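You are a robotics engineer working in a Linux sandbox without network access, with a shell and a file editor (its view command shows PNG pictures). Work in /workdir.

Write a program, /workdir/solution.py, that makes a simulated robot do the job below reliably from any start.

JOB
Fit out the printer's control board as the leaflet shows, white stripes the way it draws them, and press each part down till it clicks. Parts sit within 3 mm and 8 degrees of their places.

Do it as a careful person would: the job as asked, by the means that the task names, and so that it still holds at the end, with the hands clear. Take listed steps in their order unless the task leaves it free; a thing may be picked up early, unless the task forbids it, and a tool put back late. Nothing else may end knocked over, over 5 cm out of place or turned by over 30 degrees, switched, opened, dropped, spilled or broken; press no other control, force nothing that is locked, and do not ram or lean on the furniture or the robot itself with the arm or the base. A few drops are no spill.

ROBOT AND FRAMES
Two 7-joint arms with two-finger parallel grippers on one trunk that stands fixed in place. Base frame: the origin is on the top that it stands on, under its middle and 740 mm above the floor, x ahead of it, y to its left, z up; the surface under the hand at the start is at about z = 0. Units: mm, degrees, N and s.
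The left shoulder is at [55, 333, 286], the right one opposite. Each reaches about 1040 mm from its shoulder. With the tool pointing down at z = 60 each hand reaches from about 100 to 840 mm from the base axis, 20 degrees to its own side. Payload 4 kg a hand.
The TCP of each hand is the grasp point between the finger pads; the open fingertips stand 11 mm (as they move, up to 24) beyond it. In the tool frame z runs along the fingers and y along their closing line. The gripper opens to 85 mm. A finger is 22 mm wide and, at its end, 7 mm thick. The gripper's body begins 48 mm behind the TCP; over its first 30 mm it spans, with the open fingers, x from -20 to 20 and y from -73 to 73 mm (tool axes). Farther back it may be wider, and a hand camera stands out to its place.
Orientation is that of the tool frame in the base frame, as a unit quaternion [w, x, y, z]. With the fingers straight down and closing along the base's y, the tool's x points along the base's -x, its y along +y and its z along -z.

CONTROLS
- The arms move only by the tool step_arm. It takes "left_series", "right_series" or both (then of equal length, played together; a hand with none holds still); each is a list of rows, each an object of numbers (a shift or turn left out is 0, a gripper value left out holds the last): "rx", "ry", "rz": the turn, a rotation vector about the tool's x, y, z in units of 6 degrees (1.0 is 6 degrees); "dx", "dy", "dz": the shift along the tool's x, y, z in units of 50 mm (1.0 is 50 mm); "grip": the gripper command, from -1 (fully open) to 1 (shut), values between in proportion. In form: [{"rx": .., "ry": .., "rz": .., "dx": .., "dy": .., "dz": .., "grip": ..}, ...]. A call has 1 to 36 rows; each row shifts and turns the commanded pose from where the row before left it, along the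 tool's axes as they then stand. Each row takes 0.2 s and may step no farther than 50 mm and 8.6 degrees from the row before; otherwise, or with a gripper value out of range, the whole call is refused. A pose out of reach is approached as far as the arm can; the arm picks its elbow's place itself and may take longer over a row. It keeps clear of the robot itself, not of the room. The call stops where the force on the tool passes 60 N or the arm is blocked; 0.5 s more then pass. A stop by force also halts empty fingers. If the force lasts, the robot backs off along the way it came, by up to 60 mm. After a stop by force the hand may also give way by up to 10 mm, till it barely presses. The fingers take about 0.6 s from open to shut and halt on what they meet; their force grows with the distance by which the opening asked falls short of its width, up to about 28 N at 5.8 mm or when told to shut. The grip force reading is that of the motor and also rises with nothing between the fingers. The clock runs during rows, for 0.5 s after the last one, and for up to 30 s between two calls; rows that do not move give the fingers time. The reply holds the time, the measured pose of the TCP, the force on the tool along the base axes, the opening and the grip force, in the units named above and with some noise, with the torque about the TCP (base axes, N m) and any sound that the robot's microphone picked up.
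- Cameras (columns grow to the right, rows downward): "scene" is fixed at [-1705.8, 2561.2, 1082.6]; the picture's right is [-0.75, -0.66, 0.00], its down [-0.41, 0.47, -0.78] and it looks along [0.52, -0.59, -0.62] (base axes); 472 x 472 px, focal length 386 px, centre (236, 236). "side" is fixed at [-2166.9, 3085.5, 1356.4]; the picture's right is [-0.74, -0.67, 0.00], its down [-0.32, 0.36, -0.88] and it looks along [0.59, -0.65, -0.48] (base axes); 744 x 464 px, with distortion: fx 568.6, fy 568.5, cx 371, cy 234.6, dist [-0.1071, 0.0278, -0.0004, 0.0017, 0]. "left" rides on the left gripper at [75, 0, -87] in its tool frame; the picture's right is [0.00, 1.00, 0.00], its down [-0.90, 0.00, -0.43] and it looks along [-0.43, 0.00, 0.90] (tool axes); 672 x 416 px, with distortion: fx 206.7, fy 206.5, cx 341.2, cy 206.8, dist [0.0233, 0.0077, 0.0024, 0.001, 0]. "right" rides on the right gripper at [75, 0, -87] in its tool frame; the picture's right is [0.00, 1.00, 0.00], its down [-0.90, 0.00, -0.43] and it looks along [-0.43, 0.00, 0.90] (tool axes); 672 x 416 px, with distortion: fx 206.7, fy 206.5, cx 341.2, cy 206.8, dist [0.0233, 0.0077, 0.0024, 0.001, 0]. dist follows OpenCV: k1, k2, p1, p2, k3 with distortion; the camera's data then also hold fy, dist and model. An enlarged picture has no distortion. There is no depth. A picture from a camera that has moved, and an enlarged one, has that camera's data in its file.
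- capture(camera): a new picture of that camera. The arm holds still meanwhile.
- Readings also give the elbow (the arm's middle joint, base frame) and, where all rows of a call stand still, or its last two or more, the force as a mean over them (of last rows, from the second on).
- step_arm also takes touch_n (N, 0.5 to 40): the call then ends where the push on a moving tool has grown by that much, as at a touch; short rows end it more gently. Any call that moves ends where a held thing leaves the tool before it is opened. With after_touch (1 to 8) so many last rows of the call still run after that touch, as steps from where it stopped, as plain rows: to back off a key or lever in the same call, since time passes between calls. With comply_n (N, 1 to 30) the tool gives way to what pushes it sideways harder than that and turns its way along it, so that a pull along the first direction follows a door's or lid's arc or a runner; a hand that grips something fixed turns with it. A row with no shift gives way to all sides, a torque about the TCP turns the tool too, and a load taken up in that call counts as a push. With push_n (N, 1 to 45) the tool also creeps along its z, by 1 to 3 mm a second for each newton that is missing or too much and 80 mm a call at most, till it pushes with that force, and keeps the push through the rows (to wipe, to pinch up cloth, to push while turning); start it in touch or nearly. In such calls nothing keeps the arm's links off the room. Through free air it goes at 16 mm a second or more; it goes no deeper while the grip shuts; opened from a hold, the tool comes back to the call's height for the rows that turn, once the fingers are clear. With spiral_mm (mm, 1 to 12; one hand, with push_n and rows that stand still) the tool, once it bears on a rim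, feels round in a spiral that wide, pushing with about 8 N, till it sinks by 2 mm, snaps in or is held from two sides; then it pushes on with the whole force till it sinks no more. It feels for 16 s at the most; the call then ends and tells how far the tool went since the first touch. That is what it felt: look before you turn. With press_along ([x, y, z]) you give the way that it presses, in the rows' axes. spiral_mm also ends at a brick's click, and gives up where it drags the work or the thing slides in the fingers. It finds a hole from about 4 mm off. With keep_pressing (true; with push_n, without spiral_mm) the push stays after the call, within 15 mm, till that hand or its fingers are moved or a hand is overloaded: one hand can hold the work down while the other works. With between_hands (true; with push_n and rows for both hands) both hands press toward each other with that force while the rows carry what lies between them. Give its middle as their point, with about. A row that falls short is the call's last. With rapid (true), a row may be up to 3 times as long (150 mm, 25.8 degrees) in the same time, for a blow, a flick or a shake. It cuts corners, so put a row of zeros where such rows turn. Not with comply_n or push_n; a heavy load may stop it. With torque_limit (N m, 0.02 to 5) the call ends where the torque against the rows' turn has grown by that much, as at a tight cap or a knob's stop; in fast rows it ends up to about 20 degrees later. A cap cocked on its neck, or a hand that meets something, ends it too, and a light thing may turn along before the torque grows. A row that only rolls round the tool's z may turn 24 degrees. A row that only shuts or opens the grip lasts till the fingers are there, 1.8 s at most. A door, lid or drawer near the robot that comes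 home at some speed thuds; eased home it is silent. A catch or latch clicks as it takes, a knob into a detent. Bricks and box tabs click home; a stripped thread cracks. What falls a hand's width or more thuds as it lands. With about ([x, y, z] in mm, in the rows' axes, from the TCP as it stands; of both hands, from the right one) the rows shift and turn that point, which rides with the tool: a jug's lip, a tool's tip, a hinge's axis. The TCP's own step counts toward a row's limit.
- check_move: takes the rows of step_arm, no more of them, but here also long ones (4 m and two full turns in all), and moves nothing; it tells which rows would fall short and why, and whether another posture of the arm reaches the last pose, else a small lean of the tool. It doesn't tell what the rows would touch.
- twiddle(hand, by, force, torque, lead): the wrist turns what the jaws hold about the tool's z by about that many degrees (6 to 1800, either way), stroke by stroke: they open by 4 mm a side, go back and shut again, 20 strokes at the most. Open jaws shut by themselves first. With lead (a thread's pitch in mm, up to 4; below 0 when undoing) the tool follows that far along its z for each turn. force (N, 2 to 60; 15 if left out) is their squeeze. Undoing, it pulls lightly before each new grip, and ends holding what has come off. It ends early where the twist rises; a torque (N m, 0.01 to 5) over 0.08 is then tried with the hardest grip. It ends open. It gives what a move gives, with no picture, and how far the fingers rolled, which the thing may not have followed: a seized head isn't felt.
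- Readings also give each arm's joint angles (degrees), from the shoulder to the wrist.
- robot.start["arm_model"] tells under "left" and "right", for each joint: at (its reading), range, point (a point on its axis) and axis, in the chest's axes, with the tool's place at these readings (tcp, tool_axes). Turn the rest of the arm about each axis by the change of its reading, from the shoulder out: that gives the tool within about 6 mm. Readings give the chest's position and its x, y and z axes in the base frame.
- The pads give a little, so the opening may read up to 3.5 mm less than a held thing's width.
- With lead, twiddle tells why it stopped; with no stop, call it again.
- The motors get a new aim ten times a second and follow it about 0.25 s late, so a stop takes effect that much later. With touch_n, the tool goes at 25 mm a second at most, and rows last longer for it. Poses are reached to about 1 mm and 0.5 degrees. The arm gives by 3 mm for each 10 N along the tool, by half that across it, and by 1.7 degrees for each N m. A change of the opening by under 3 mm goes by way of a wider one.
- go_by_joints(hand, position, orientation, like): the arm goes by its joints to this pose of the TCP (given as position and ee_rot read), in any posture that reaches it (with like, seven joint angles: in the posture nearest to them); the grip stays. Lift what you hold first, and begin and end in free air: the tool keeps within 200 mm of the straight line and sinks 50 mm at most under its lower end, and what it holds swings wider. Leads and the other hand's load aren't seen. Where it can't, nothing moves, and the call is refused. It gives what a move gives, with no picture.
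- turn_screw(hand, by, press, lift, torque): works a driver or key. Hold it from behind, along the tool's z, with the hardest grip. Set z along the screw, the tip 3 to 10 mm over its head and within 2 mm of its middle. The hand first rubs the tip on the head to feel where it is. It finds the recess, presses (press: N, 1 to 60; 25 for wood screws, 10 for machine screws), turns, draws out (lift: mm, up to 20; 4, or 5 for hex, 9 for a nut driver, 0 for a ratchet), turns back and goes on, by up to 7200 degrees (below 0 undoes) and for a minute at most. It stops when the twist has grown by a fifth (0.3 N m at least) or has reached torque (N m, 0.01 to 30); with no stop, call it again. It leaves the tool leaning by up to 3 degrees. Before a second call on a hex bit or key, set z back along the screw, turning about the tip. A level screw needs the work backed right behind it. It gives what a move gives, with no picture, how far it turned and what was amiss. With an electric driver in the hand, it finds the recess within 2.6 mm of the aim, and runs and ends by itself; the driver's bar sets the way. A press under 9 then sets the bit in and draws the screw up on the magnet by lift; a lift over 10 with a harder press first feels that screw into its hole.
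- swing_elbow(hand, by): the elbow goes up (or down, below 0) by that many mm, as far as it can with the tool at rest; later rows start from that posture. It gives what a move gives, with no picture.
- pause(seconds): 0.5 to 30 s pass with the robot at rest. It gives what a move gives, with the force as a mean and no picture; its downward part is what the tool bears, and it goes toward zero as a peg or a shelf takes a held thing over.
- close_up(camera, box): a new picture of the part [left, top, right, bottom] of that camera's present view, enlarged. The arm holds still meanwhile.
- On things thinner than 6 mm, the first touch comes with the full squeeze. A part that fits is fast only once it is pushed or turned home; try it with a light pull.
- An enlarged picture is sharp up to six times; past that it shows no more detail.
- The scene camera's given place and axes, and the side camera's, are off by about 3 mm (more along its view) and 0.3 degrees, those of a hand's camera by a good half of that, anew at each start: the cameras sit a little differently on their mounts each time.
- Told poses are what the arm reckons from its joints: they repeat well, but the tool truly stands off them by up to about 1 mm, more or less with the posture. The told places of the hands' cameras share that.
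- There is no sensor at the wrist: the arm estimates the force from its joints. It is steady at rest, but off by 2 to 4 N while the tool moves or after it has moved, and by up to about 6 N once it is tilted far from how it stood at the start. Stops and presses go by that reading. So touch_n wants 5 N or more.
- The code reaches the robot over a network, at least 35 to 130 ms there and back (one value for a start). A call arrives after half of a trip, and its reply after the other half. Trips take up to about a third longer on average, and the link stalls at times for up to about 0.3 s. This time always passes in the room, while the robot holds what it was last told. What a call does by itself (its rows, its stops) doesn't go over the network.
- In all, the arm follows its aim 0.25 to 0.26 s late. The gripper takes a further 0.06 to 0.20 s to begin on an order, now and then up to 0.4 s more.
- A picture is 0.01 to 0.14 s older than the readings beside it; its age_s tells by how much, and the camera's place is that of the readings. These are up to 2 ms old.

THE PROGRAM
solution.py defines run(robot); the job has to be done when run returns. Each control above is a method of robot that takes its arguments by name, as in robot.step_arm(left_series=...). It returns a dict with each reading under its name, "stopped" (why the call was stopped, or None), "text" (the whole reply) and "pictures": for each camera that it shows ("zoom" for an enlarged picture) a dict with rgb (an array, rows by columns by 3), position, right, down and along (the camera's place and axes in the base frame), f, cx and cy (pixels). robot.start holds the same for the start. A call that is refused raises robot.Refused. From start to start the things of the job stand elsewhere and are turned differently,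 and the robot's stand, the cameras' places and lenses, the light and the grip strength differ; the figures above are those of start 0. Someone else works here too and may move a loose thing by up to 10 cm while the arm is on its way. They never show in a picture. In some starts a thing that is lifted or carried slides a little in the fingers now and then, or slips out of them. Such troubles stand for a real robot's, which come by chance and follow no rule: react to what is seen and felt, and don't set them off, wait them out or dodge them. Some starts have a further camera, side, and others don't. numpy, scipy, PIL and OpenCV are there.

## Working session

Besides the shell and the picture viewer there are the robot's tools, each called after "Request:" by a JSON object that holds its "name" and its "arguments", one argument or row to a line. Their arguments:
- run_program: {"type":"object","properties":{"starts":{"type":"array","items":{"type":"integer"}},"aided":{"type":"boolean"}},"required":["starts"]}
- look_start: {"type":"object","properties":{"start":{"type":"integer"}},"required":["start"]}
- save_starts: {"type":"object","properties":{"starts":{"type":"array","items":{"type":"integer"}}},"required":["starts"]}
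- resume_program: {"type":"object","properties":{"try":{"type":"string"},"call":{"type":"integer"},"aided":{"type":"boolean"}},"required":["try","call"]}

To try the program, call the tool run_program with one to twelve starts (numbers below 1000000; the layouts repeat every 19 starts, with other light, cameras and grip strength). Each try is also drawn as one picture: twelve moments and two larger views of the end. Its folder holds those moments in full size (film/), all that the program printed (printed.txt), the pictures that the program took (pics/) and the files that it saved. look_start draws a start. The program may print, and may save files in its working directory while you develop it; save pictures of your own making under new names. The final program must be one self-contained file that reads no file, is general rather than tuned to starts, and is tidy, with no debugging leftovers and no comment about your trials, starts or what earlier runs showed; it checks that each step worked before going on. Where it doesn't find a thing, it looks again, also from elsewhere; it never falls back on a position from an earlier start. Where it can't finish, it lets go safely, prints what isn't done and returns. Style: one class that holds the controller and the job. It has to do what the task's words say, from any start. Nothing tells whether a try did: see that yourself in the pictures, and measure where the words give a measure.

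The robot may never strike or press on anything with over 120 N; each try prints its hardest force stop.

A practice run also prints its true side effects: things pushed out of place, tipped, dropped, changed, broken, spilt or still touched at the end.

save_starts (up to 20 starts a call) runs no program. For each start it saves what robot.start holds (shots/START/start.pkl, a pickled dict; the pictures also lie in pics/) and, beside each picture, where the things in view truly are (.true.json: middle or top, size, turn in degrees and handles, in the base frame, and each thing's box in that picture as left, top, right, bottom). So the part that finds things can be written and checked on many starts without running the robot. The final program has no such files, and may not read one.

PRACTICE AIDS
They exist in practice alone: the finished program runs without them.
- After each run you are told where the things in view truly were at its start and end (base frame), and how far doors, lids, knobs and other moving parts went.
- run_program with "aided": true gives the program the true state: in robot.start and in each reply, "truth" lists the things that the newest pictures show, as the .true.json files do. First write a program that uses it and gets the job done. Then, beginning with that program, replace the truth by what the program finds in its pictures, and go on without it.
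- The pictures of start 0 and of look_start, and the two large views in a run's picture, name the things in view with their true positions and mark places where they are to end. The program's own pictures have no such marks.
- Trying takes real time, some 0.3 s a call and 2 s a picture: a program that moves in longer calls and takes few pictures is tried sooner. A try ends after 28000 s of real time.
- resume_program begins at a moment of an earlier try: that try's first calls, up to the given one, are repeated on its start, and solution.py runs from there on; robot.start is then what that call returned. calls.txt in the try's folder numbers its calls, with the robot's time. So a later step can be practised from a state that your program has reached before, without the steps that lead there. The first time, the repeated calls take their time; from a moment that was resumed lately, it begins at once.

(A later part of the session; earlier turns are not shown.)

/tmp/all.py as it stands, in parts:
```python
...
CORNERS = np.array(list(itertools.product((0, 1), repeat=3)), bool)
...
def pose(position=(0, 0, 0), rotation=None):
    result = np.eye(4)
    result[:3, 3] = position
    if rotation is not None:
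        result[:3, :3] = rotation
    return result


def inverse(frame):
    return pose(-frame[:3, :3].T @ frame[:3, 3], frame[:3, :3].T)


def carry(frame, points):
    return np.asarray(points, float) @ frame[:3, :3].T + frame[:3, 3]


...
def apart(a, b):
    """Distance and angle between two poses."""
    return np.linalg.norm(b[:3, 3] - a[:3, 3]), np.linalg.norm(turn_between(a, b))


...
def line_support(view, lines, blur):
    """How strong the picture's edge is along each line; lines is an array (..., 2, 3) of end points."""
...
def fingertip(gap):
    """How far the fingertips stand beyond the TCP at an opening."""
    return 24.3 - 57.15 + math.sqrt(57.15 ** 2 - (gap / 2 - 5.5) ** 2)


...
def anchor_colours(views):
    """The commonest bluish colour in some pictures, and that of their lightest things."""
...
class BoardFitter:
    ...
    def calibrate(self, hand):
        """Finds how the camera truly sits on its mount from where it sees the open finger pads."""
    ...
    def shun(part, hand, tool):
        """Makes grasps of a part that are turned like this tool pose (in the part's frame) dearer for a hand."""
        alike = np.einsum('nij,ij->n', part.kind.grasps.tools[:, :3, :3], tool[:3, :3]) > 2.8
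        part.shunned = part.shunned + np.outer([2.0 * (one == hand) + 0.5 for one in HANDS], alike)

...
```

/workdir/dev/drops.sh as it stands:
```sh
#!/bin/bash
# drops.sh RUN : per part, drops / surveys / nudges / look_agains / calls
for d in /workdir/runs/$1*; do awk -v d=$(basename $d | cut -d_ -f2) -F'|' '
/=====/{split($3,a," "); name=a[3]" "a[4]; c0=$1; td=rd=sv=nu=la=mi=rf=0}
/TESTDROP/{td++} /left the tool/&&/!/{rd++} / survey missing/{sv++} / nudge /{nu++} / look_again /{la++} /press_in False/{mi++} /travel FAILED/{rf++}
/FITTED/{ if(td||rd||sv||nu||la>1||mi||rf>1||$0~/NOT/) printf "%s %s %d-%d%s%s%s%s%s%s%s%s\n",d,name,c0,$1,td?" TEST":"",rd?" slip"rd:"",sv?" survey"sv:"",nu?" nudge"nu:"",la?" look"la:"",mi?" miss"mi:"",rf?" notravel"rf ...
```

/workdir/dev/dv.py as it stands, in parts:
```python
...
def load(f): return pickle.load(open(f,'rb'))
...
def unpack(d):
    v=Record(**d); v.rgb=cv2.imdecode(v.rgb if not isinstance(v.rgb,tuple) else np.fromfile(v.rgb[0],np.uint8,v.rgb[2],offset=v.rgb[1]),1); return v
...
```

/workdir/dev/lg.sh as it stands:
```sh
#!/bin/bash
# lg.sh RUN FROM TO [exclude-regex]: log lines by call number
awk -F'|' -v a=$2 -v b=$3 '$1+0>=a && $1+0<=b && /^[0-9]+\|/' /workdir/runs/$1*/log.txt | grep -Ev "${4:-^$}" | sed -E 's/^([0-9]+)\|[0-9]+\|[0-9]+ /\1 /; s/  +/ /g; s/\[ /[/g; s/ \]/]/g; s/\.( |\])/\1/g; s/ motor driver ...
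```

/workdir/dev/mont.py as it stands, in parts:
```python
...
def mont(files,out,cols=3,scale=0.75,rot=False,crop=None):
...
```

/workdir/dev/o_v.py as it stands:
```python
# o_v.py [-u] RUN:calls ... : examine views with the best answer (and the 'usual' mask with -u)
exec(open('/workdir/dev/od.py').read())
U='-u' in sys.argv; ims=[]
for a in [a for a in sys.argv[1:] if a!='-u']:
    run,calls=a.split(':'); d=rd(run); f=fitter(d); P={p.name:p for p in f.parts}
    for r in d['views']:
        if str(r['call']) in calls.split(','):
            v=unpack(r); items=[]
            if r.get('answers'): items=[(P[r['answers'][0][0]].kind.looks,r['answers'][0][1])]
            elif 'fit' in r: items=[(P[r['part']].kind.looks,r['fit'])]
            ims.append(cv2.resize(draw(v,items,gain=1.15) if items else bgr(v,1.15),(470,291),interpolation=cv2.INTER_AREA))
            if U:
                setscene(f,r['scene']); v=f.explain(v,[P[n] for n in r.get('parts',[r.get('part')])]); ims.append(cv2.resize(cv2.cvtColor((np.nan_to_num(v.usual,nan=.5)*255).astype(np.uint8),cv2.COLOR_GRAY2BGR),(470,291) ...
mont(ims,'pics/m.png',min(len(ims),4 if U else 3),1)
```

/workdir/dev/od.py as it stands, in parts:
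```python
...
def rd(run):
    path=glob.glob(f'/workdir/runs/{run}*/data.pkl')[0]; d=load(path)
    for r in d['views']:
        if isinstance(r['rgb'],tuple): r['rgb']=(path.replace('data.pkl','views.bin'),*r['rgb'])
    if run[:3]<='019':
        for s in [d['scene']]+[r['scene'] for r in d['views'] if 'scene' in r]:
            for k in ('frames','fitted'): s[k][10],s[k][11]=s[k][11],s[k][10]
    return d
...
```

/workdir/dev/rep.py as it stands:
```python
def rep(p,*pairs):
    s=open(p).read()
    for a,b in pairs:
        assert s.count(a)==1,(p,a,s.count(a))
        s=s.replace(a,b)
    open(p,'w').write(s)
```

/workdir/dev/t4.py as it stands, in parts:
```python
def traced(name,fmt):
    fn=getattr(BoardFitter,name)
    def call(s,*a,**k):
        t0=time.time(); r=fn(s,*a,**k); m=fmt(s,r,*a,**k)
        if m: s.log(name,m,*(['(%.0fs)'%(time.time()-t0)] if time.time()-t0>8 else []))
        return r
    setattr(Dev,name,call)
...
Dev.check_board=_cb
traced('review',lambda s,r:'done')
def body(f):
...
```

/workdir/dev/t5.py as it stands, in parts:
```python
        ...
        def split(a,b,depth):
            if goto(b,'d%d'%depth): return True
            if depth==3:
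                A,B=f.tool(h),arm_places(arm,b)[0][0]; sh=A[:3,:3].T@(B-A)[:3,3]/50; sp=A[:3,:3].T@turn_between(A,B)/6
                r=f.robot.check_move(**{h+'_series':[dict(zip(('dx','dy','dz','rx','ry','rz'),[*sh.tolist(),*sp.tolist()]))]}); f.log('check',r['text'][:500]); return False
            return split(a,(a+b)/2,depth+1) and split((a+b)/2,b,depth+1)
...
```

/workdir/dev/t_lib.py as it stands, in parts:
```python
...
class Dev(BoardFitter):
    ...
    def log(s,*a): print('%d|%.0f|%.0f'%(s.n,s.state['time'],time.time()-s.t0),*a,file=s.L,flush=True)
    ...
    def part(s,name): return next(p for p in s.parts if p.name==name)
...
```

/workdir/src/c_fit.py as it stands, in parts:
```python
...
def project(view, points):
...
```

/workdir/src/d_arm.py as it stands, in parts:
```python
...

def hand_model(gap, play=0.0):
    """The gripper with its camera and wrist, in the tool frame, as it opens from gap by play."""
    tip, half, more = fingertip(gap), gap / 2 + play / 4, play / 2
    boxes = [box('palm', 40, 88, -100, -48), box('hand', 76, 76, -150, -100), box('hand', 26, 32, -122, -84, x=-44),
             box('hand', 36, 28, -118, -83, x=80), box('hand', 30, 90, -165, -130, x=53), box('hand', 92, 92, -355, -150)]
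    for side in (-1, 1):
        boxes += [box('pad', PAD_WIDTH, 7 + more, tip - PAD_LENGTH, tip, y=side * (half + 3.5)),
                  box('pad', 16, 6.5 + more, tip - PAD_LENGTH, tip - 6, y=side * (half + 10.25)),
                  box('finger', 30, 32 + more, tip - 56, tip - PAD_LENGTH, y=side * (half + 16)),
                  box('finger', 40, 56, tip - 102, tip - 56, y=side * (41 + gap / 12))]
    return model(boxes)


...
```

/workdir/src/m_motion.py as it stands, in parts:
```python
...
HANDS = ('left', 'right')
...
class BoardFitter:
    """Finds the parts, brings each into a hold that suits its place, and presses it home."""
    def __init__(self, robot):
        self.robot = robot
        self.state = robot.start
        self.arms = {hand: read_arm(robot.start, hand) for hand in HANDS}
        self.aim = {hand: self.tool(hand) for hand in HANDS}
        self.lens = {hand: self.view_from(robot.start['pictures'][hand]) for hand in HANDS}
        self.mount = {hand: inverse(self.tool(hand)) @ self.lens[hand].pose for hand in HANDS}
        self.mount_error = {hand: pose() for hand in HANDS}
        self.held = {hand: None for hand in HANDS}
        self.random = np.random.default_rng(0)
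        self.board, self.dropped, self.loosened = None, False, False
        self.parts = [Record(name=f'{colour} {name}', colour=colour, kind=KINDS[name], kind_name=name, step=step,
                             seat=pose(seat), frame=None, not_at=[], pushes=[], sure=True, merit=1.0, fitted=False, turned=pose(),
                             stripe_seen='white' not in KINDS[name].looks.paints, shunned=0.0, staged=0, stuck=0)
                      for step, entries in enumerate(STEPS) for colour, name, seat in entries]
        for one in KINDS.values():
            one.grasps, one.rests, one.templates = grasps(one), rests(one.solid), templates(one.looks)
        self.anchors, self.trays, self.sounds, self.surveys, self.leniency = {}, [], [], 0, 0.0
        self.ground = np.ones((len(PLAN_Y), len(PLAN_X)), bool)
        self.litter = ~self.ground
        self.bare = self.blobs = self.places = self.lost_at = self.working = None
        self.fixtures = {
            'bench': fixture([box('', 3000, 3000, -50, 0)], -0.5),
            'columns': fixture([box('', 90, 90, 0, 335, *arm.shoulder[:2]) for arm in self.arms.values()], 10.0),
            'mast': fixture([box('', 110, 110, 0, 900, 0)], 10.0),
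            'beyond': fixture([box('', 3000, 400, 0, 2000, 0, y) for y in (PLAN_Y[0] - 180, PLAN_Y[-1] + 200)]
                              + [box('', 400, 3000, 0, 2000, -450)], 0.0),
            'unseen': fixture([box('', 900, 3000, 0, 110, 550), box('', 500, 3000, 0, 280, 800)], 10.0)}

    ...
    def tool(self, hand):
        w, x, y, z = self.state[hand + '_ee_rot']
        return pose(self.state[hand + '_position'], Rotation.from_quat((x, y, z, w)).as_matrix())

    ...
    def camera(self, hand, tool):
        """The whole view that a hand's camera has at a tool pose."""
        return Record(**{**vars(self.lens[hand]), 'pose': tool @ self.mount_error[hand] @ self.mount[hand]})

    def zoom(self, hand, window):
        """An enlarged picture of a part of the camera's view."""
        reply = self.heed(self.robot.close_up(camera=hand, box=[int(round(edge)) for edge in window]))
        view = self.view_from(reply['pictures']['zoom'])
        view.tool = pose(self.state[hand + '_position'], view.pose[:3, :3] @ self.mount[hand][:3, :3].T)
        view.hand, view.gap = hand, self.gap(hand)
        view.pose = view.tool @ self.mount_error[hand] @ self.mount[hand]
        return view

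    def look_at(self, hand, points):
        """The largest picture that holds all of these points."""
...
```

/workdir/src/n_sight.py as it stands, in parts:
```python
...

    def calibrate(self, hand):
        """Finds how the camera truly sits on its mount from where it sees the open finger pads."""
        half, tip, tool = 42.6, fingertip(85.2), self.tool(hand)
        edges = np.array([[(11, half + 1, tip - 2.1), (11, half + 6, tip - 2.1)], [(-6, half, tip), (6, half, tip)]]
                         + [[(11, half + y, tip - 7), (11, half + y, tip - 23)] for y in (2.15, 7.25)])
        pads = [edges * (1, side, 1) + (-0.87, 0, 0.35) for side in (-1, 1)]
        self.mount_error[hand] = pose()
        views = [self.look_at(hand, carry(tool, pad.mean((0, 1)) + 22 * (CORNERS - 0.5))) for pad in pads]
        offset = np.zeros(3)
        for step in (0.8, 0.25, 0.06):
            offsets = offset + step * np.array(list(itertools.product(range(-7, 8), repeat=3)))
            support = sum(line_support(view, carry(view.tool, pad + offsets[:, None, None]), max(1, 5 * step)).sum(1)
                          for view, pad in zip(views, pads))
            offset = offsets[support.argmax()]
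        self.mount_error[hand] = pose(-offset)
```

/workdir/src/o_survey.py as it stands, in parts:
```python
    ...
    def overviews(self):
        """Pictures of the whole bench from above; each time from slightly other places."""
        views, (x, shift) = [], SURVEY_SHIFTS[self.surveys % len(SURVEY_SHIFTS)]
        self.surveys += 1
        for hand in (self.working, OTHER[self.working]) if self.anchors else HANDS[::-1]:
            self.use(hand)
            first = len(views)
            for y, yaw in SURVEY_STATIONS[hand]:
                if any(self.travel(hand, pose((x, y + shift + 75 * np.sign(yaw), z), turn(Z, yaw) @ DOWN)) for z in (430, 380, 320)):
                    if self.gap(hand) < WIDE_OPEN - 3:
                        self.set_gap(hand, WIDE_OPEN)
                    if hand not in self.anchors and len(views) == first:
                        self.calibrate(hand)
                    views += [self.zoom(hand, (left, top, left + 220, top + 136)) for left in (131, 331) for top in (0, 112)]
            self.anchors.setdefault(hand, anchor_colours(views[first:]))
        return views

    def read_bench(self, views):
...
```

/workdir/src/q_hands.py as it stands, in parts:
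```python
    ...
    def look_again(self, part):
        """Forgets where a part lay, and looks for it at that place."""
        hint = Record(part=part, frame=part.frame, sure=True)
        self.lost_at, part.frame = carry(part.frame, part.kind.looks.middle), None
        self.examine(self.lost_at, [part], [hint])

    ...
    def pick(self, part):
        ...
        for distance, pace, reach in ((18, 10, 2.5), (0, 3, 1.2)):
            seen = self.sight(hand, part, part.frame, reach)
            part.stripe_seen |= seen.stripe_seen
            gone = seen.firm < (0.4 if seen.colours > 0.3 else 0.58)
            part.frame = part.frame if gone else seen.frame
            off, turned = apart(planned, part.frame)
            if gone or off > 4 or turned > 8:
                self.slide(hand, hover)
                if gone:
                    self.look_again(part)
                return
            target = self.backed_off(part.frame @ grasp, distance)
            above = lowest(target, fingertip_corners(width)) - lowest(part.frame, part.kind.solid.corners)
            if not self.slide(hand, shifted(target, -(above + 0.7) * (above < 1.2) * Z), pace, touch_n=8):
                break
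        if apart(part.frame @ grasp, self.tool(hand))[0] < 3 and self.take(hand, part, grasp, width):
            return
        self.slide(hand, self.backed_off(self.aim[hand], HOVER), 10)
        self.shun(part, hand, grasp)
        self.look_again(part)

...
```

```bash
cd /workdir; dev/drops.sh 028 | cut -c1-200
```

```text
start134 red heat 242-330 TEST survey1 notravel1
start134 red fuse 408-761 TEST survey4 notravel2 FAIL
start134 green terminal 859-1000 TEST survey1 notravel1
start134 pale fan 1000-1142 slip1 survey1 look2 notravel2
start137 red motor 203-424 look14 notravel1
start137 purple heat 450-783 TEST survey4 notravel4 FAIL
start137 red fuse 914-938 nudge10 look11 FAIL
start137 blue fuse 938-1251 survey4 notravel4 FAIL
start137 grey terminal 1251-1653 look50 FAIL
start137 pale fan 1680-2144 slip2 survey2 look31 notravel7
start142 red heat 279-438 TEST slip1 survey1 look1 miss2 notravel1
start142 yellow relay 489-1084 TEST survey1 look1 miss22 notravel1 FAIL
start142 pale fan 1235-1438 TEST look10
start145 purple motor 80-198 slip1 survey1 notravel2
start145 green motor 198-330 slip1 survey1 look1 notravel2
start145 purple heat 383-498 TEST survey1 notravel1
start145 red fuse 627-727 TEST nudge1 look2
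start146 yellow relay 339-448 survey1 look1 notravel1
start148 purple motor 79-263 TEST survey1 nudge2 look3 notravel1
start150 green motor 179-477 TEST survey2 notravel2
start150 purple heat 550-654 TEST look1
start150 blue processor 730-866 TEST survey1 notravel1
start150 yellow relay 866-998 TEST survey1 look1 notravel1
start163 green motor 109-215 survey1 look1 notravel1
start163 red heat 316-356 TEST
start163 grey terminal 531-727 TEST survey2 notravel1
start163 pale fan 751-815 slip1
```

```bash
cd /workdir && W=170 dev/lg.sh 028_start137 203 290 'slide True|hold True|press_in True|snap|board True|seat True True|! step_arm stopped|None n0|340 855|390 795' | head -50; echo ......; W=170 dev/lg.sh 028_start137 1251 1290 'slide True|hold True|press_in True|snap|board True|seat True True|! step_arm stopped|None n0|340 855|390 795' | head -24
```

```text
203 FITTED greenD
203 ===== redD redD c[137.2 279.7 7] up[0 0 1] yaw32
203 plan redD right w19 lean-30 c2.3 cost 10.8 STAGE redD c[224 4 7] up[0 0 1] yaw180
211 sight d[1.3 -1.1 -0.4] [0 0 -0.2] f0.15 c0.61
218 identify left [137 280 7] redD c[137.5 279.9 6.6] up[0 0 1] yaw32 m 0.76 s 0.67 | other None | alt 0.58
218 look_again redD True (20s)
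218 plan redD right w19 lean-30 c2.0 cost 10.6 STAGE redD c[224 4 7] up[0 0 1] yaw180
225 sight d[2.4 -0.2 -0.6] [0 0 -0.2] f0.22 c0.39
232 identify left [138 280 7] redD c[137.5 280 6.7] up[0 0 1] yaw32 m 0.77 s 0.69 | other None | alt 0.55
232 look_again redD True (17s)
232 plan redD right w19 lean-30 c2.0 cost 10.7 STAGE redD c[224 4 7] up[0 0 1] yaw180
239 sight d[2.2 0 -0.4] [-0.1 0 -1.3] f0.33 c0.38
246 identify left [138 280 7] redD c[137.6 279.9 6.7] up[0 0 1] yaw32 m 0.75 s 0.66 | other None | alt 0.55
246 look_again redD True (19s)
246 plan redD right w19 lean-30 c2.0 cost 10.6 STAGE redD c[224 4 7] up[0 0 1] yaw180
253 sight d[2.2 -0.5 -0.3] [0 0 0] f0.21 c0.37
260 identify left [138 280 7] redD c[137.7 279.8 6.7] up[0 0 1] yaw32 m 0.76 s 0.67 | other None | alt 0.56
260 look_again redD True (15s)
260 plan redD right w19 lean-30 c2.0 cost 10.6 STAGE redD c[224 4 7] up[0 0 1] yaw180
267 sight d[2.3 -0.5 -0.6] [-0.1 0 -1] f0.22 c0.40
274 identify left [138 280 7] redD c[137.3 279.8 6.7] up[0 0 1] yaw32 m 0.77 s 0.69 | other None | alt 0.57
274 look_again redD True (15s)
274 plan redD right w19 lean-30 c2.3 cost 10.8 STAGE redD c[224 4 7] up[0 0 1] yaw180
281 sight d[2.5 -0.5 -0.4] [0 0 -0.4] f0.23 c0.39
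288 identify left [137 280 7] redD c[137.3 279.8 6.6] up[0 0 1] yaw32 m 0.75 s 0.65 | other None | alt 0.56
288 look_again redD True (14s)
288 plan redD right w19 lean-30 c2.0 cost 10.7 STAGE redD c[224 4 7] up[0 0 1] yaw180
......
1251 identify [336 -706 6] nothing
1251 survey missing ['blue fuse'] (196s)
1251 NOT FITTED blue fuse
1251 ===== greyP greyP c[295.9 -271.8 15.2] up[-0.01 -0.02 1] yaw89
1251 plan greyP right w16 lean-45 c1.0 cost 12.1 STAGE greyP c[256 -380 11.6] up[0 0 1] yaw90
1255 sight d[-0.1 1 0.2] [0.8 1.3 -3.1] f0.16 c0.37 nostripe
1259 identify right [296 -272 15] greyP c[295.1 -269.1 11.9] up[0 0 1] yaw90 m 0.78 s 0.70 | other None | alt 0.63
1259 look_again greyP True (10s)
1259 plan greyP right w16 lean-45 c1.2 cost 12.0 STAGE greyP c[256 -380 11.6] up[0 0 1] yaw90
1263 sight d[-0.4 -3.9 -0.2] [0 0 1.4] f0.30 c0.37 nostripe
1267 identify right [295 -269 12] greyP c[295.3 -270.9 14.4] up[-0.02 -0.01 1] yaw90 m 0.74 s 0.77 | other None | alt 0.57
1267 look_again greyP True (12s)
1267 plan greyP right w16 lean-45 c1.0 cost 12.0 STAGE greyP c[256 -380 11.6] up[0 0 1] yaw90
1271 sight d[-1.1 -1.1 -0.1] [1 0.5 -1.8] f0.15 c0.42 nostripe
1275 identify right [295 -271 14] greyP c[295.4 -270.4 14.1] up[0 -0.01 1] yaw90 m 0.75 s 0.74 | other None | alt 0.59
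1275 look_again greyP True (12s)
1275 plan greyP right w16 lean-45 c1.0 cost 11.9 STAGE greyP c[256 -380 11.6] up[0 0 1] yaw90
1279 sight d[0.3 -1.5 -0.5] [0.2 0.6 -4.9] f0.15 c0.40 nostripe
1283 identify right [295 -270 14] greyP c[295.1 -269.4 11.9] up[0 0 1] yaw90 m 0.78 s 0.71 | other None | alt 0.60
1283 look_again greyP True (11s)
1283 plan greyP right w16 lean-45 c1.2 cost 12.0 STAGE greyP c[256 -380 11.6] up[0 0 1] yaw90
1287 sight d[-0.4 -1.1 -1.1] [0 0 -0.3] f0.37 c0.31 nostripe
```

```bash
cd /workdir && python3 dev/o_v.py 028_start137:211,218,225,1255,1259,1263; grep -c . runs/028_start137/log.txt; grep " sight d" runs/028_start137/log.txt | head -24 | cut -c1-110; python3 - <<'E'
exec(open('/workdir/dev/od.py').read())
d=rd('028_start137')
for r in d['views'][:48]:
    if r['fx']>600 or r['call']<12: print(r['call'],r['hand'],round(r['fx']),r['gap'],(inverse(r['tool'])@r['pose'])[:3,3].round(2))
E
```

```text
1183
160|351|564 sight d[0.5 0.2 0.1] [ 0.  -0.   0.1] f0.99 c0.97
162|353|566 sight d[-0.2 -0.1 -0.2] [ 0.  -0.1  0. ] f0.99 c0.91
183|378|597 sight d[ 0.4  0.1 -0.2] [0. 0. 0.] f0.96 c0.98
185|380|600 sight d[-0.2 -0.2 -0.1] [0. 0. 0.] f0.98 c0.88
211|421|651 sight d[ 1.3 -1.1 -0.4] [ 0.   0.  -0.2] f0.15 c0.61
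225|462|692 sight d[ 2.4 -0.2 -0.6] [-0.   0.  -0.2] f0.22 c0.39
239|501|729 sight d[ 2.2 -0.  -0.4] [-0.1 -0.  -1.3] f0.33 c0.38
253|541|770 sight d[ 2.2 -0.5 -0.3] [-0.  0.  0.] f0.21 c0.37
267|578|801 sight d[ 2.3 -0.5 -0.6] [-0.1 -0.  -1. ] f0.22 c0.40
281|615|832 sight d[ 2.5 -0.5 -0.4] [-0.   0.  -0.4] f0.23 c0.39
295|650|864 sight d[ 2.8 -0.7 -0.5] [-0.   0.  -0.8] f0.23 c0.38
309|686|891 sight d[ 2.1 -0.1 -0.5] [-0.1 -0.   0.2] f0.22 c0.38
323|723|922 sight d[ 2.6 -0.3 -0.6] [-0.1 -0.  -0.3] f0.22 c0.38
337|760|953 sight d[ 2.5 -0.4 -0.5] [-0.1 -0.  -1. ] f0.23 c0.40
351|797|981 sight d[ 1.9 -0.1 -0.5] [-0.  -0.  -0.6] f0.20 c0.40
365|836|1012 sight d[ 2.3 -0.3 -0.5] [-0.1 -0.  -0.4] f0.23 c0.39
379|874|1048 sight d[ 2.2 -0.3 -0.6] [-0.1 -0.  -0.3] f0.24 c0.38
393|912|1082 sight d[ 2.3 -0.5 -0.5] [-0.1 -0.  -1.6] f0.34 c0.39
404|943|1108 sight d[-0.4 -0.5 -0.2] [-2.1  4.3 -0.5] f0.96 c0.91
406|945|1110 sight d[-0.3  0.5 -0.4] [-0.  0. -0.] f0.96 c0.87
429|981|1149 sight d[ 0.4 -0.1 -0.3] [-0.1 -0.   0.1] f0.99 c0.93
431|983|1152 sight d[-0.2 -0.3 -0.1] [-0.1 -0.1 -0. ] f0.97 c0.92
454|1033|1228 sight d[-0.4 -0.1 -0. ] [ 0.   0.  -0.1] f0.91 c0.90
456|1035|1231 sight d[-0.   0.2 -0. ] [-0.  -0.   0.2] f0.87 c0.86
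5 right 1248 85.2 [ 74.98   0.15 -87.25]
6 right 1248 85.2 [ 74.98   0.15 -87.25]
7 right 646 85.2 [ 78.18   2.61 -92.66]
8 right 633 85.2 [ 78.18   2.61 -92.66]
9 right 644 85.2 [ 78.18   2.61 -92.66]
10 right 633 85.2 [ 78.18   2.61 -92.66]
12 right 646 85.2 [ 78.18   2.61 -92.66]
13 right 633 85.2 [ 78.18   2.61 -92.66]
14 right 644 85.2 [ 78.18   2.61 -92.66]
15 right 633 85.2 [ 78.18   2.61 -92.66]
17 right 646 85.2 [ 78.18   2.61 -92.66]
18 right 633 85.2 [ 78.18   2.61 -92.66]
19 right 644 85.2 [ 78.18   2.61 -92.66]
20 right 633 85.2 [ 78.18   2.61 -92.66]
22 right 646 85.2 [ 78.18   2.61 -92.66]
23 right 633 85.2 [ 78.18   2.61 -92.66]
24 right 644 85.2 [ 78.18   2.61 -92.66]
25 right 633 85.2 [ 78.18   2.61 -92.66]
29 left 1230 85.2 [ 75.8    0.05 -87.9 ]
30 left 1249 85.2 [ 75.8    0.05 -87.9 ]
31 left 646 85.2 [ 74.51  -1.49 -85.57]
32 left 633 85.2 [ 74.51  -1.49 -85.57]
33 left 644 85.2 [ 74.51  -1.49 -85.57]
34 left 633 85.2 [ 74.51  -1.49 -85.57]
36 left 646 85.2 [ 74.51  -1.49 -85.57]
37 left 633 85.2 [ 74.51  -1.49 -85.57]
38 left 644 85.2 [ 74.51  -1.49 -85.57]
39 left 633 85.2 [ 74.51  -1.49 -85.57]
41 left 646 85.2 [ 74.51  -1.49 -85.57]
42 left 633 85.2 [ 74.51  -1.49 -85.57]
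43 left 644 85.2 [ 74.51  -1.49 -85.57]
44 left 633 85.2 [ 74.51  -1.49 -85.57]
46 left 646 85.2 [ 74.51  -1.49 -85.57]
47 left 633 85.2 [ 74.51  -1.49 -85.57]
48 left 644 85.2 [ 74.51  -1.49 -85.57]
49 left 633 85.2 [ 74.51  -1.49 -85.57]
51 left 1087 85.2 [ 74.51  -1.49 -85.57]
53 left 1074 85.2 [ 74.51  -1.49 -85.57]
56 left 825 85.2 [ 74.51  -1.49 -85.57]
58 left 826 85.2 [ 74.51  -1.49 -85.57]
60 left 825 85.2 [ 74.51  -1.49 -85.57]
62 left 825 85.2 [ 74.51  -1.49 -85.57]
65 left 835 85.2 [ 74.51  -1.49 -85.57]
67 left 1087 85.2 [ 74.51  -1.49 -85.57]
69 left 1087 85.2 [ 74.51  -1.49 -85.57]
71 left 1087 85.2 [ 74.51  -1.49 -85.57]
73 left 1074 85.2 [ 74.51  -1.49 -85.57]
76 left 1087 85.2 [ 74.51  -1.49 -85.57]
```

View /workdir/pics/m.png

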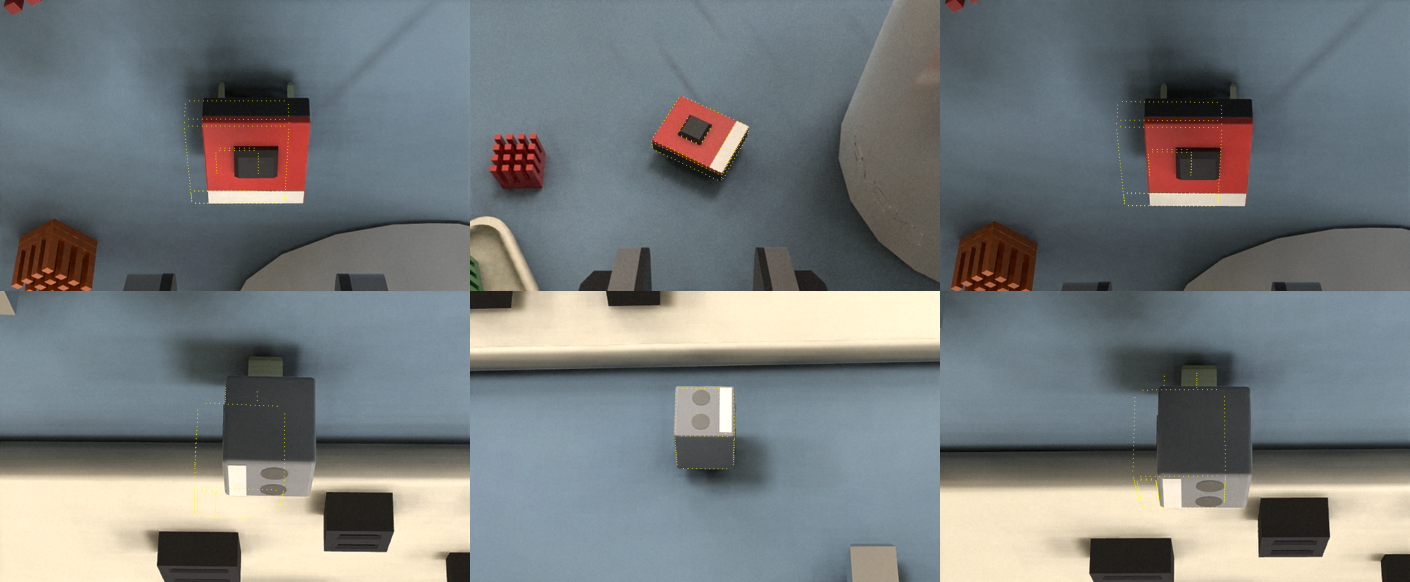

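```bash
cd /workdir && cat > dev/o_cal.py <<'E'
# collects the calibration pictures of all runs -> /tmp/cal.pkl
exec(open('/workdir/dev/od.py').read())
out=[]
for p in sorted(glob.glob('/workdir/runs/02[15678]*/data.pkl')):
    run=p.split('/')[3]; d=rd(run)
    for h in HANDS:
        R=[r for r in d['views'] if r['hand']==h][:3]
        if len(R)<3 or R[0]['fx']<1000: continue
        vs=[unpack(r) for r in R[:2]]; off=((inverse(R[2]['tool'])@R[2]['pose'])-(inverse(R[0]['tool'])@R[0]['pose']))[:3,3]
        out.append((run,h,[Record(**{k:getattr(v,k) for k in ('rgb','pose','fx','fy','cx','cy','dist','tool','gap')}) for v in vs],-off))
pickle.dump(out,open('/tmp/cal.pkl','wb')); O=np.array([o[3] for o in out]); print(len(O),O.mean(0),O.std(0))
print([(o[0][-3:],o[1][0],o[3].round(1).tolist()) for o in out if abs(o[3]).max()>3.2])
E
python3 dev/o_cal.py; grep -n "def line_support" -A22 src/c_fit.py; cat > /tmp/q.py <<'E'
exec(open('/workdir/dev/dv.py').read())
C=load('/tmp/cal.pkl'); ims=[]
half, tip = 42.6, fingertip(85.2)
edges = np.array([[(11, half + 1, tip - 2.1), (11, half + 6, tip - 2.1)], [(-6, half, tip), (6, half, tip)]] + [[(11, half + y, tip - 7), (11, half + y, tip - 23)] for y in (2.15, 7.25)])
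pads = [edges * (1, side, 1) + (-0.87, 0, 0.35) for side in (-1, 1)]
for run,h,vs,off in C:
    if run.endswith('137'):
        for v,pad in zip(vs,pads):
            im=np.clip(v.rgb[...,::-1]*1.6,0,255).astype(np.uint8).copy()
            for a,b in project(v,carry(v.tool,pad+off)).round().astype(int): cv2.line(im,tuple(a.tolist()),tuple(b.tolist()),(0,255,255),1)
            ims.append(im)
mont(ims,'pics/m.png',2,1)
E
python3 /tmp/q.py
```

```text
80 [ 0.28 -0.04 -0.5 ] [1.41 1.1  1.97]
[('t82', 'l', [3.6, -1.3, -0.6]), ('t84', 'r', [-1.4, 0.1, 4.9]), ('107', 'r', [-0.4, -0.6, -3.2]), ('t96', 'l', [-1.9, 0.2, 3.7]), ('116', 'l', [0.9, -0.9, -5.8]), ('137', 'r', [-3.2, -2.5, 5.4]), ('145', 'r', [1.2, -0.9, -3.3]), ('146', 'l', [2.7, -0.6, -5.1])]
198:def line_support(view, lines, blur):
199-    """How strong the picture's edge is along each line; lines is an array (..., 2, 3) of end points."""
200-    ends = project(view, lines).reshape(-1, 2, 2)
201-    spots = ends[:, :1] + np.linspace(0, 1, 8)[:, None] * (ends[:, 1:] - ends[:, :1])
202-    normal = blur * unit((ends[:, 1:] - ends[:, :1])[..., ::-1] * (1, -1))
203-    image = cv2.GaussianBlur(np.float32(view.rgb), (0, 0), blur)
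204-    step = (sample(image, spots + normal) - sample(image, spots - normal)) * inside(view, spots)[..., None]
205-    return np.sqrt(np.linalg.norm(step.mean(1), axis=1)).reshape(lines.shape[:-2])
```

View /workdir/pics/m.png

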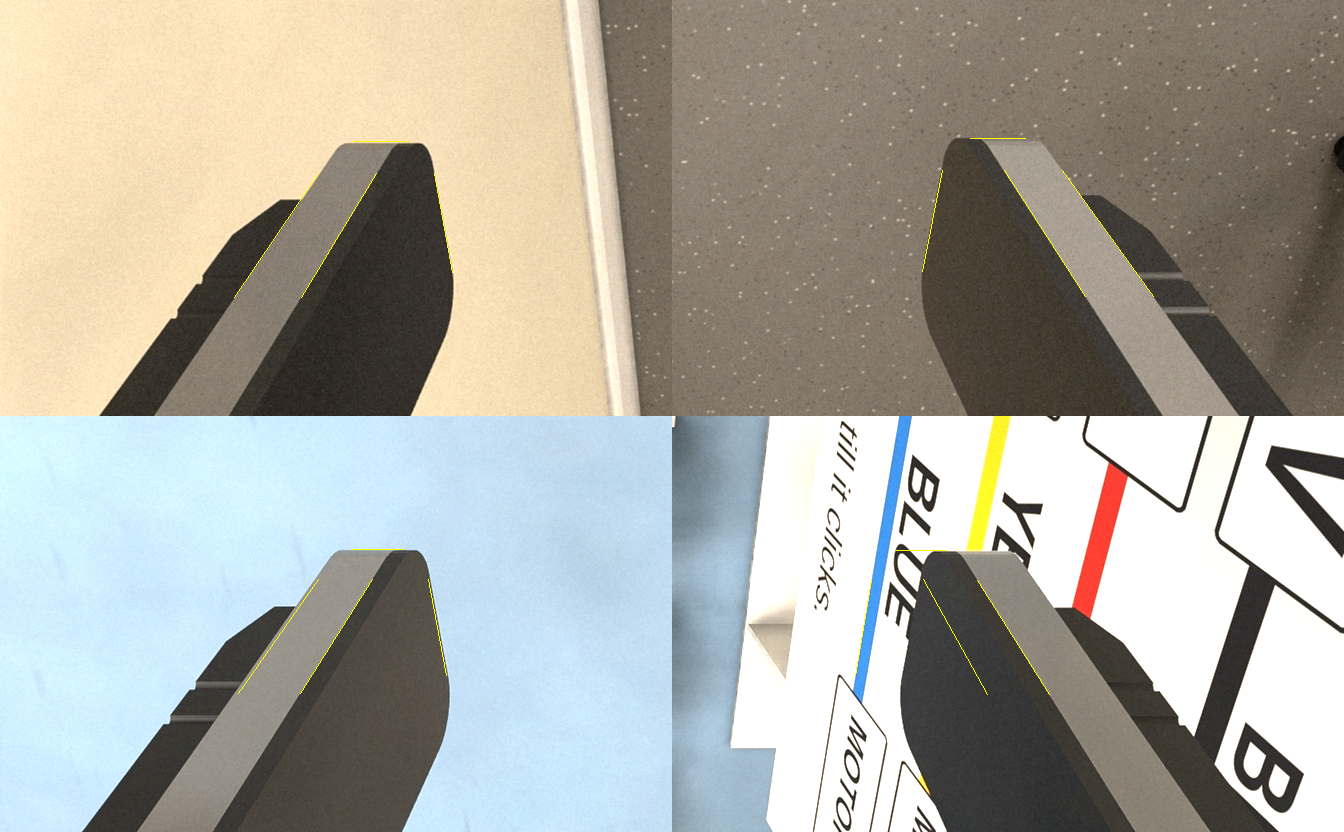

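```bash
cd /workdir && cat > /tmp/e.py <<'E'
exec(open('/workdir/dev/rep.py').read())
s=open('src/m_motion.py').read(); i=s.index('    def calibrate(self, hand):')
s=s[:i]+'''    def calibrate(self, hand, pictures):
        """Finds how the camera truly sits on its mount from pairs of pictures of the open finger pads.

        Each pair has another background, so that only the pads' own edges show in all of them.
        """
        offset = np.zeros(3)
        for step, count in ((0.8, 9), (0.25, 7), (0.06, 7)):
            offsets = offset + step * np.array(list(itertools.product(range(-count, count + 1), repeat=3)))
            support = sum(line_support(view, carry(view.tool, pad + offsets[:, None, None]), max(1, 5 * step)).sum(1)
                          for pair in pictures for view, pad in zip(pair, pad_edges()))
            offset = offsets[support.argmax()]
        self.mount[hand] = pose(-offset) @ self.mount[hand]
'''
open('src/m_motion.py','w').write(s)
rep('src/m_motion.py',("        self.mount_error = {hand: pose() for hand in HANDS}\n",""),
("tool @ self.mount_error[hand] @ self.mount[hand]})","tool @ self.mount[hand]})"),
("view.pose = view.tool @ self.mount_error[hand] @ self.mount[hand]","view.pose = view.tool @ self.mount[hand]"))
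rep('src/d_arm.py',("def hand_model(gap, play=0.0):",'''def pad_edges():
    """For each wide open finger pad, the ends of some edges that the hand's camera sees, in the tool frame."""
    half, tip = 42.6, fingertip(85.2)
    edges = np.array([[(11, half + 1, tip - 2.1), (11, half + 6, tip - 2.1)], [(-6, half, tip), (6, half, tip)]]
                     + [[(11, half + y, tip - 7), (11, half + y, tip - 23)] for y in (2.15, 7.25)])
    return [edges * (1, side, 1) + (-0.87, 0, 0.35) for side in (-1, 1)]


def hand_model(gap, play=0.0):'''))
rep('src/o_survey.py',("""            first = len(views)
""","""            own, pads = [], []
"""),
("""                    if hand not in self.anchors and len(views) == first:
                        self.calibrate(hand)
                    views += [self.zoom(hand, (left, top, left + 220, top + 136)) for left in (131, 331) for top in (0, 112)]
            self.anchors.setdefault(hand, anchor_colours(views[first:]))
        return views
""","""                    if hand not in self.anchors:
                        pads.append([self.look_at(hand, carry(self.tool(hand), pad.mean((0, 1)) + 22 * (CORNERS - 0.5)))
                                     for pad in pad_edges()])
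                    own += [self.zoom(hand, (left, top, left + 220, top + 136)) for left in (131, 331) for top in (0, 112)]
            if pads:
                self.calibrate(hand, pads)
                self.anchors[hand] = anchor_colours(own)
                for view in own:
                    view.pose = view.tool @ self.mount[hand]
            views += own
        return views
"""))
rep('src/q_hands.py',("""                if gone:
                    self.look_again(part)
                return
""","""                if gone:
                    self.look_again(part)
                    if part.frame is not None and apart(planned, part.frame)[0] < 6:
                        self.shun(part, hand, grasp)
                return
"""))
rep('dev/t4.py',("traced('review',","""def _cal(s,hand,pictures):
    M=s.mount[hand]; one=[]
    for pair in pictures: BoardFitter.calibrate(s,hand,[pair]); one.append((s.mount[hand]-M)[:3,3].round(1).tolist()); s.mount[hand]=M
    BoardFitter.calibrate(s,hand,pictures); s.log('calibrate',hand,(s.mount[hand]-M)[:3,3],one)
    for r in s.out:
        if r['hand']==hand and r['fx']<700: r['pose']=r['tool']@s.mount[hand]
Dev.calibrate=_cal
traced('review',"""))
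E
python3 /tmp/e.py; grep -n "mount" src/*.py dev/t_lib.py dev/od.py | cut -c1-150;  W=170 dev/lg.sh 028_start134 408 761 'slide True|hold True|press_in True|snap|board True|seat True True|! step_arm stopped|None n0|340 855|390 795|sight d' | head -30; W=170 dev/lg.sh 028_start142 489 700 'slide True|hold True|press_in True|snap|board True|seat True True|! step_arm stopped|None n0|340 855|390 795|sight d|nothing' | head -40
```

```text
src/m_motion.py:32:        self.mount = {hand: inverse(self.tool(hand)) @ self.lens[hand].pose for hand in HANDS}
src/m_motion.py:33:        self.mount_error = {hand: pose() for hand in HANDS}
src/m_motion.py:86:        return Record(**{**vars(self.lens[hand]), 'pose': tool @ self.mount_error[hand] @ self.mount[hand]})
src/m_motion.py:92:        view.tool = pose(self.state[hand + '_position'], view.pose[:3, :3] @ self.mount[hand][:3, :3].T)
src/m_motion.py:94:        view.pose = view.tool @ self.mount_error[hand] @ self.mount[hand]
src/n_sight.py:4:        """Finds how the camera truly sits on its mount from where it sees the open finger pads."""
src/n_sight.py:9:        self.mount_error[hand] = pose()
src/n_sight.py:17:        self.mount_error[hand] = pose(-offset)
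src/o_survey.py:167:        sights = (tools @ self.mount['left'])[:, :3, 3] - point
408 FITTED yellow relay
408 ===== red fuse red fuse c[337.1 -9.8 2.7] up[-1 0 0] yaw-54
408 plan red fuse right w19 lean90 c3.1 cost 15.5 STAGE red fuse c[224 36 2.7] up[-1 0 0] yaw30
415 set_gap gap 18.9 force 30 F[-0.2 -1.5 5.4]
418 plan red fuse right w19 lean90 c2.7 cost 15.3 STAGE red fuse c[224 36 2.7] up[-1 0 0] yaw30
427 plan red fuse left w19 lean-30 c5.2 cost 8.4 SEAT
437 set_gap gap 18.9 force 30 F[1.6 3.5 0.8]
440 plan red fuse left w19 lean-30 c4.5 cost 4.9 SEAT
442 TESTDROP red fuse [19 19 83]
445 set_gap gap 0.0 force 22 F[-0.3 0.5 0.9]
448 identify [484 0 30] nothing
498 identify right [402 -736 6] red fuse c[403.1 -720.6 10.2] up[0.19 -0.06 -0.98] yaw-1 m 0.21 s 0.47 | other None | alt 0.26
500 identify [382 -722 6] nothing
502 identify [356 -724 6] nothing
505 identify [380 -744 6] nothing
509 identify [530 -358 6] nothing
512 identify [530 -400 6] nothing
514 identify [436 -382 6] nothing
517 identify right [412 -488 6] red fuse c[413.1 -496.5 7.7] up[0.92 0.17 0.36] yaw51 m 0.12 s 0.25 | other None | alt 0.12
519 identify right [410 -510 6] red fuse c[413.4 -500.5 5.2] up[0.98 -0.16 0.15] yaw136 m 0.25 s 0.33 | other None | alt 0.19
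521 identify right [412 -532 6] red fuse c[411.9 -524.1 7.4] up[0.71 -0.53 0.46] yaw3 m 0.22 s 0.41 | other None | alt 0.17
525 identify right [412 -676 6] red fuse c[409.7 -671.8 10] up[0.4 0.81 0.42] yaw-25 m 0.21 s 0.44 | other None | alt 0.19
525 survey missing ['red fuse'] (166s)
550 travel FAILED left [390 795 430] z[0 0 -1] x[0 -1 0] from [-79 -3 11 105 0 78 -90]
574 identify right [406 -706 6] red fuse c[403.9 -701.2 12.5] up[0.25 0.33 -0.91] yaw-7 m 0.18 s 0.43 | other None | alt 0.18
577 identify right [404 -728 6] red fuse c[401.2 -732.9 11.6] up[-0.23 -0.23 -0.95] yaw180 m 0.25 s 0.55 | other None | alt 0.20
579 identify [436 -682 6] nothing
582 identify [434 -660 6] nothing
585 identify right [418 -618 6] red fuse c[410 -613.3 12.5] up[0.54 0.57 -0.62] yaw8 m 0.17 s 0.38 | other None | alt 0.18
587 identify right [418 -642 6] red fuse c[414.2 -640.3 11.1] up[-0.47 -0.11 -0.88] yaw179 m 0.25 s 0.56 | other None | alt 0.23
489 FITTED CPU
489 ===== yellow relay yellow relay c[496.8 -187.9 12.1] up[0 0 1] yaw-170
489 plan yellow relay left w22 lean0 c1.0 cost 1.0 SEAT
496 set_gap gap 22.0 force 32 F[-0.5 -0.3 1.3]
499 plan yellow relay left w22 lean0 c1.0 cost 1.0 SEAT
501 TESTDROP yellow relay [26 -13 71]
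504 set_gap gap 0.0 force 24 F[0.9 -0.4 0]
507 travel FAILED left [420 745 430] z[0 0 -1] x[0 -1 0] from [36 35 1 97 -15 42 -114]
554 identify right [464 30 30] yellow relay c[467.8 23.2 35.3] up[0.54 -0.28 0.8] yaw26 m 0.84 s 0.87 | other None | alt 0.82
554 survey missing [] (165s)
554 plan yellow relay right w22 lean15 c1.1 cost 1.5 SEAT
561 set_gap gap 22.0 force 33 F[1.1 -2.3 -0.1]
564 plan yellow relay right w22 lean15 c1.1 cost 1.3 SEAT
578 press_in False at [1.2 -1.7 -0.1] [] (30s)
584 set_gap gap 0.0 force 28 F[0.3 -0.7 0.8]
586 bring_tips right n77 at [434.6 -27.3 76.5] z[0 0 -1] y[-1 0.03 0] gap 0
592 press_home False (16s)
592 seat False False [0.5 1.2 3.3] [1.7 0.7 0] f0.52
592 plan yellow relay right w19 lean0 c0.5 cost 0.5 SEAT
596 plan yellow relay right w19 lean0 c0.5 cost 0.5 SEAT
602 identify right [437 -30 42] yellow relay c[434.1 -30.2 38.9] up[0 0.02 1] yaw-92 m 0.98 s 1.00 | other None | alt 0.72
602 look_again yellow relay True
602 plan yellow relay right w19 lean0 c0.5 cost 0.5 SEAT
606 plan yellow relay right w19 lean0 c0.5 cost 0.5 SEAT
613 set_gap gap 19.2 force 33 F[1.8 -0.6 0.3]
616 plan yellow relay right w19 lean0 c0.5 cost 0.5 SEAT
628 press_in False at [3.5 0.5 0.4] [] (31s)
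630 plan yellow relay right w19 lean0 c0.5 cost 0.5 SEAT
642 press_in False at [3.2 0.9 0.2] [] (32s)
644 plan yellow relay right w19 lean0 c0.5 cost 5.3 STAGE yellow relay c[448 148 12] up[0 0 1] yaw180
653 plan yellow relay right w19 lean0 c0.5 cost 0.5 SEAT
660 set_gap gap 19.2 force 33 F[-0.6 -2.4 -0.7]
663 plan yellow relay right w19 lean0 c0.5 cost 0.5 SEAT
674 press_in False at [3.1 -0.5 4.2] [] (35s)
676 plan yellow relay right w19 lean0 c0.5 cost 0.5 SEAT
687 press_in False at [2 -1 3.8] [] (33s)
690 slide False z75.0 err[-2.3 -1.4 -4.7] F[0 -1 0] 
692 seat False False [3.3 -1.5 1.9] [0.4 -1 -0.5] f0.99
692 plan yellow relay right w19 lean0 c0.5 cost 0.5 SEAT
699 set_gap gap 19.2 force 33 F[1 -2.3 -0.2]Traceback (most recent call last):
  File "/tmp/e.py", line 2, in <module>
    s=open('src/m_motion.py').read(); i=s.index('    def calibrate(self, hand):')
                                        ~~~~~~~^^^^^^^^^^^^^^^^^^^^^^^^^^^^^^^^^^
ValueError: substring not found
```

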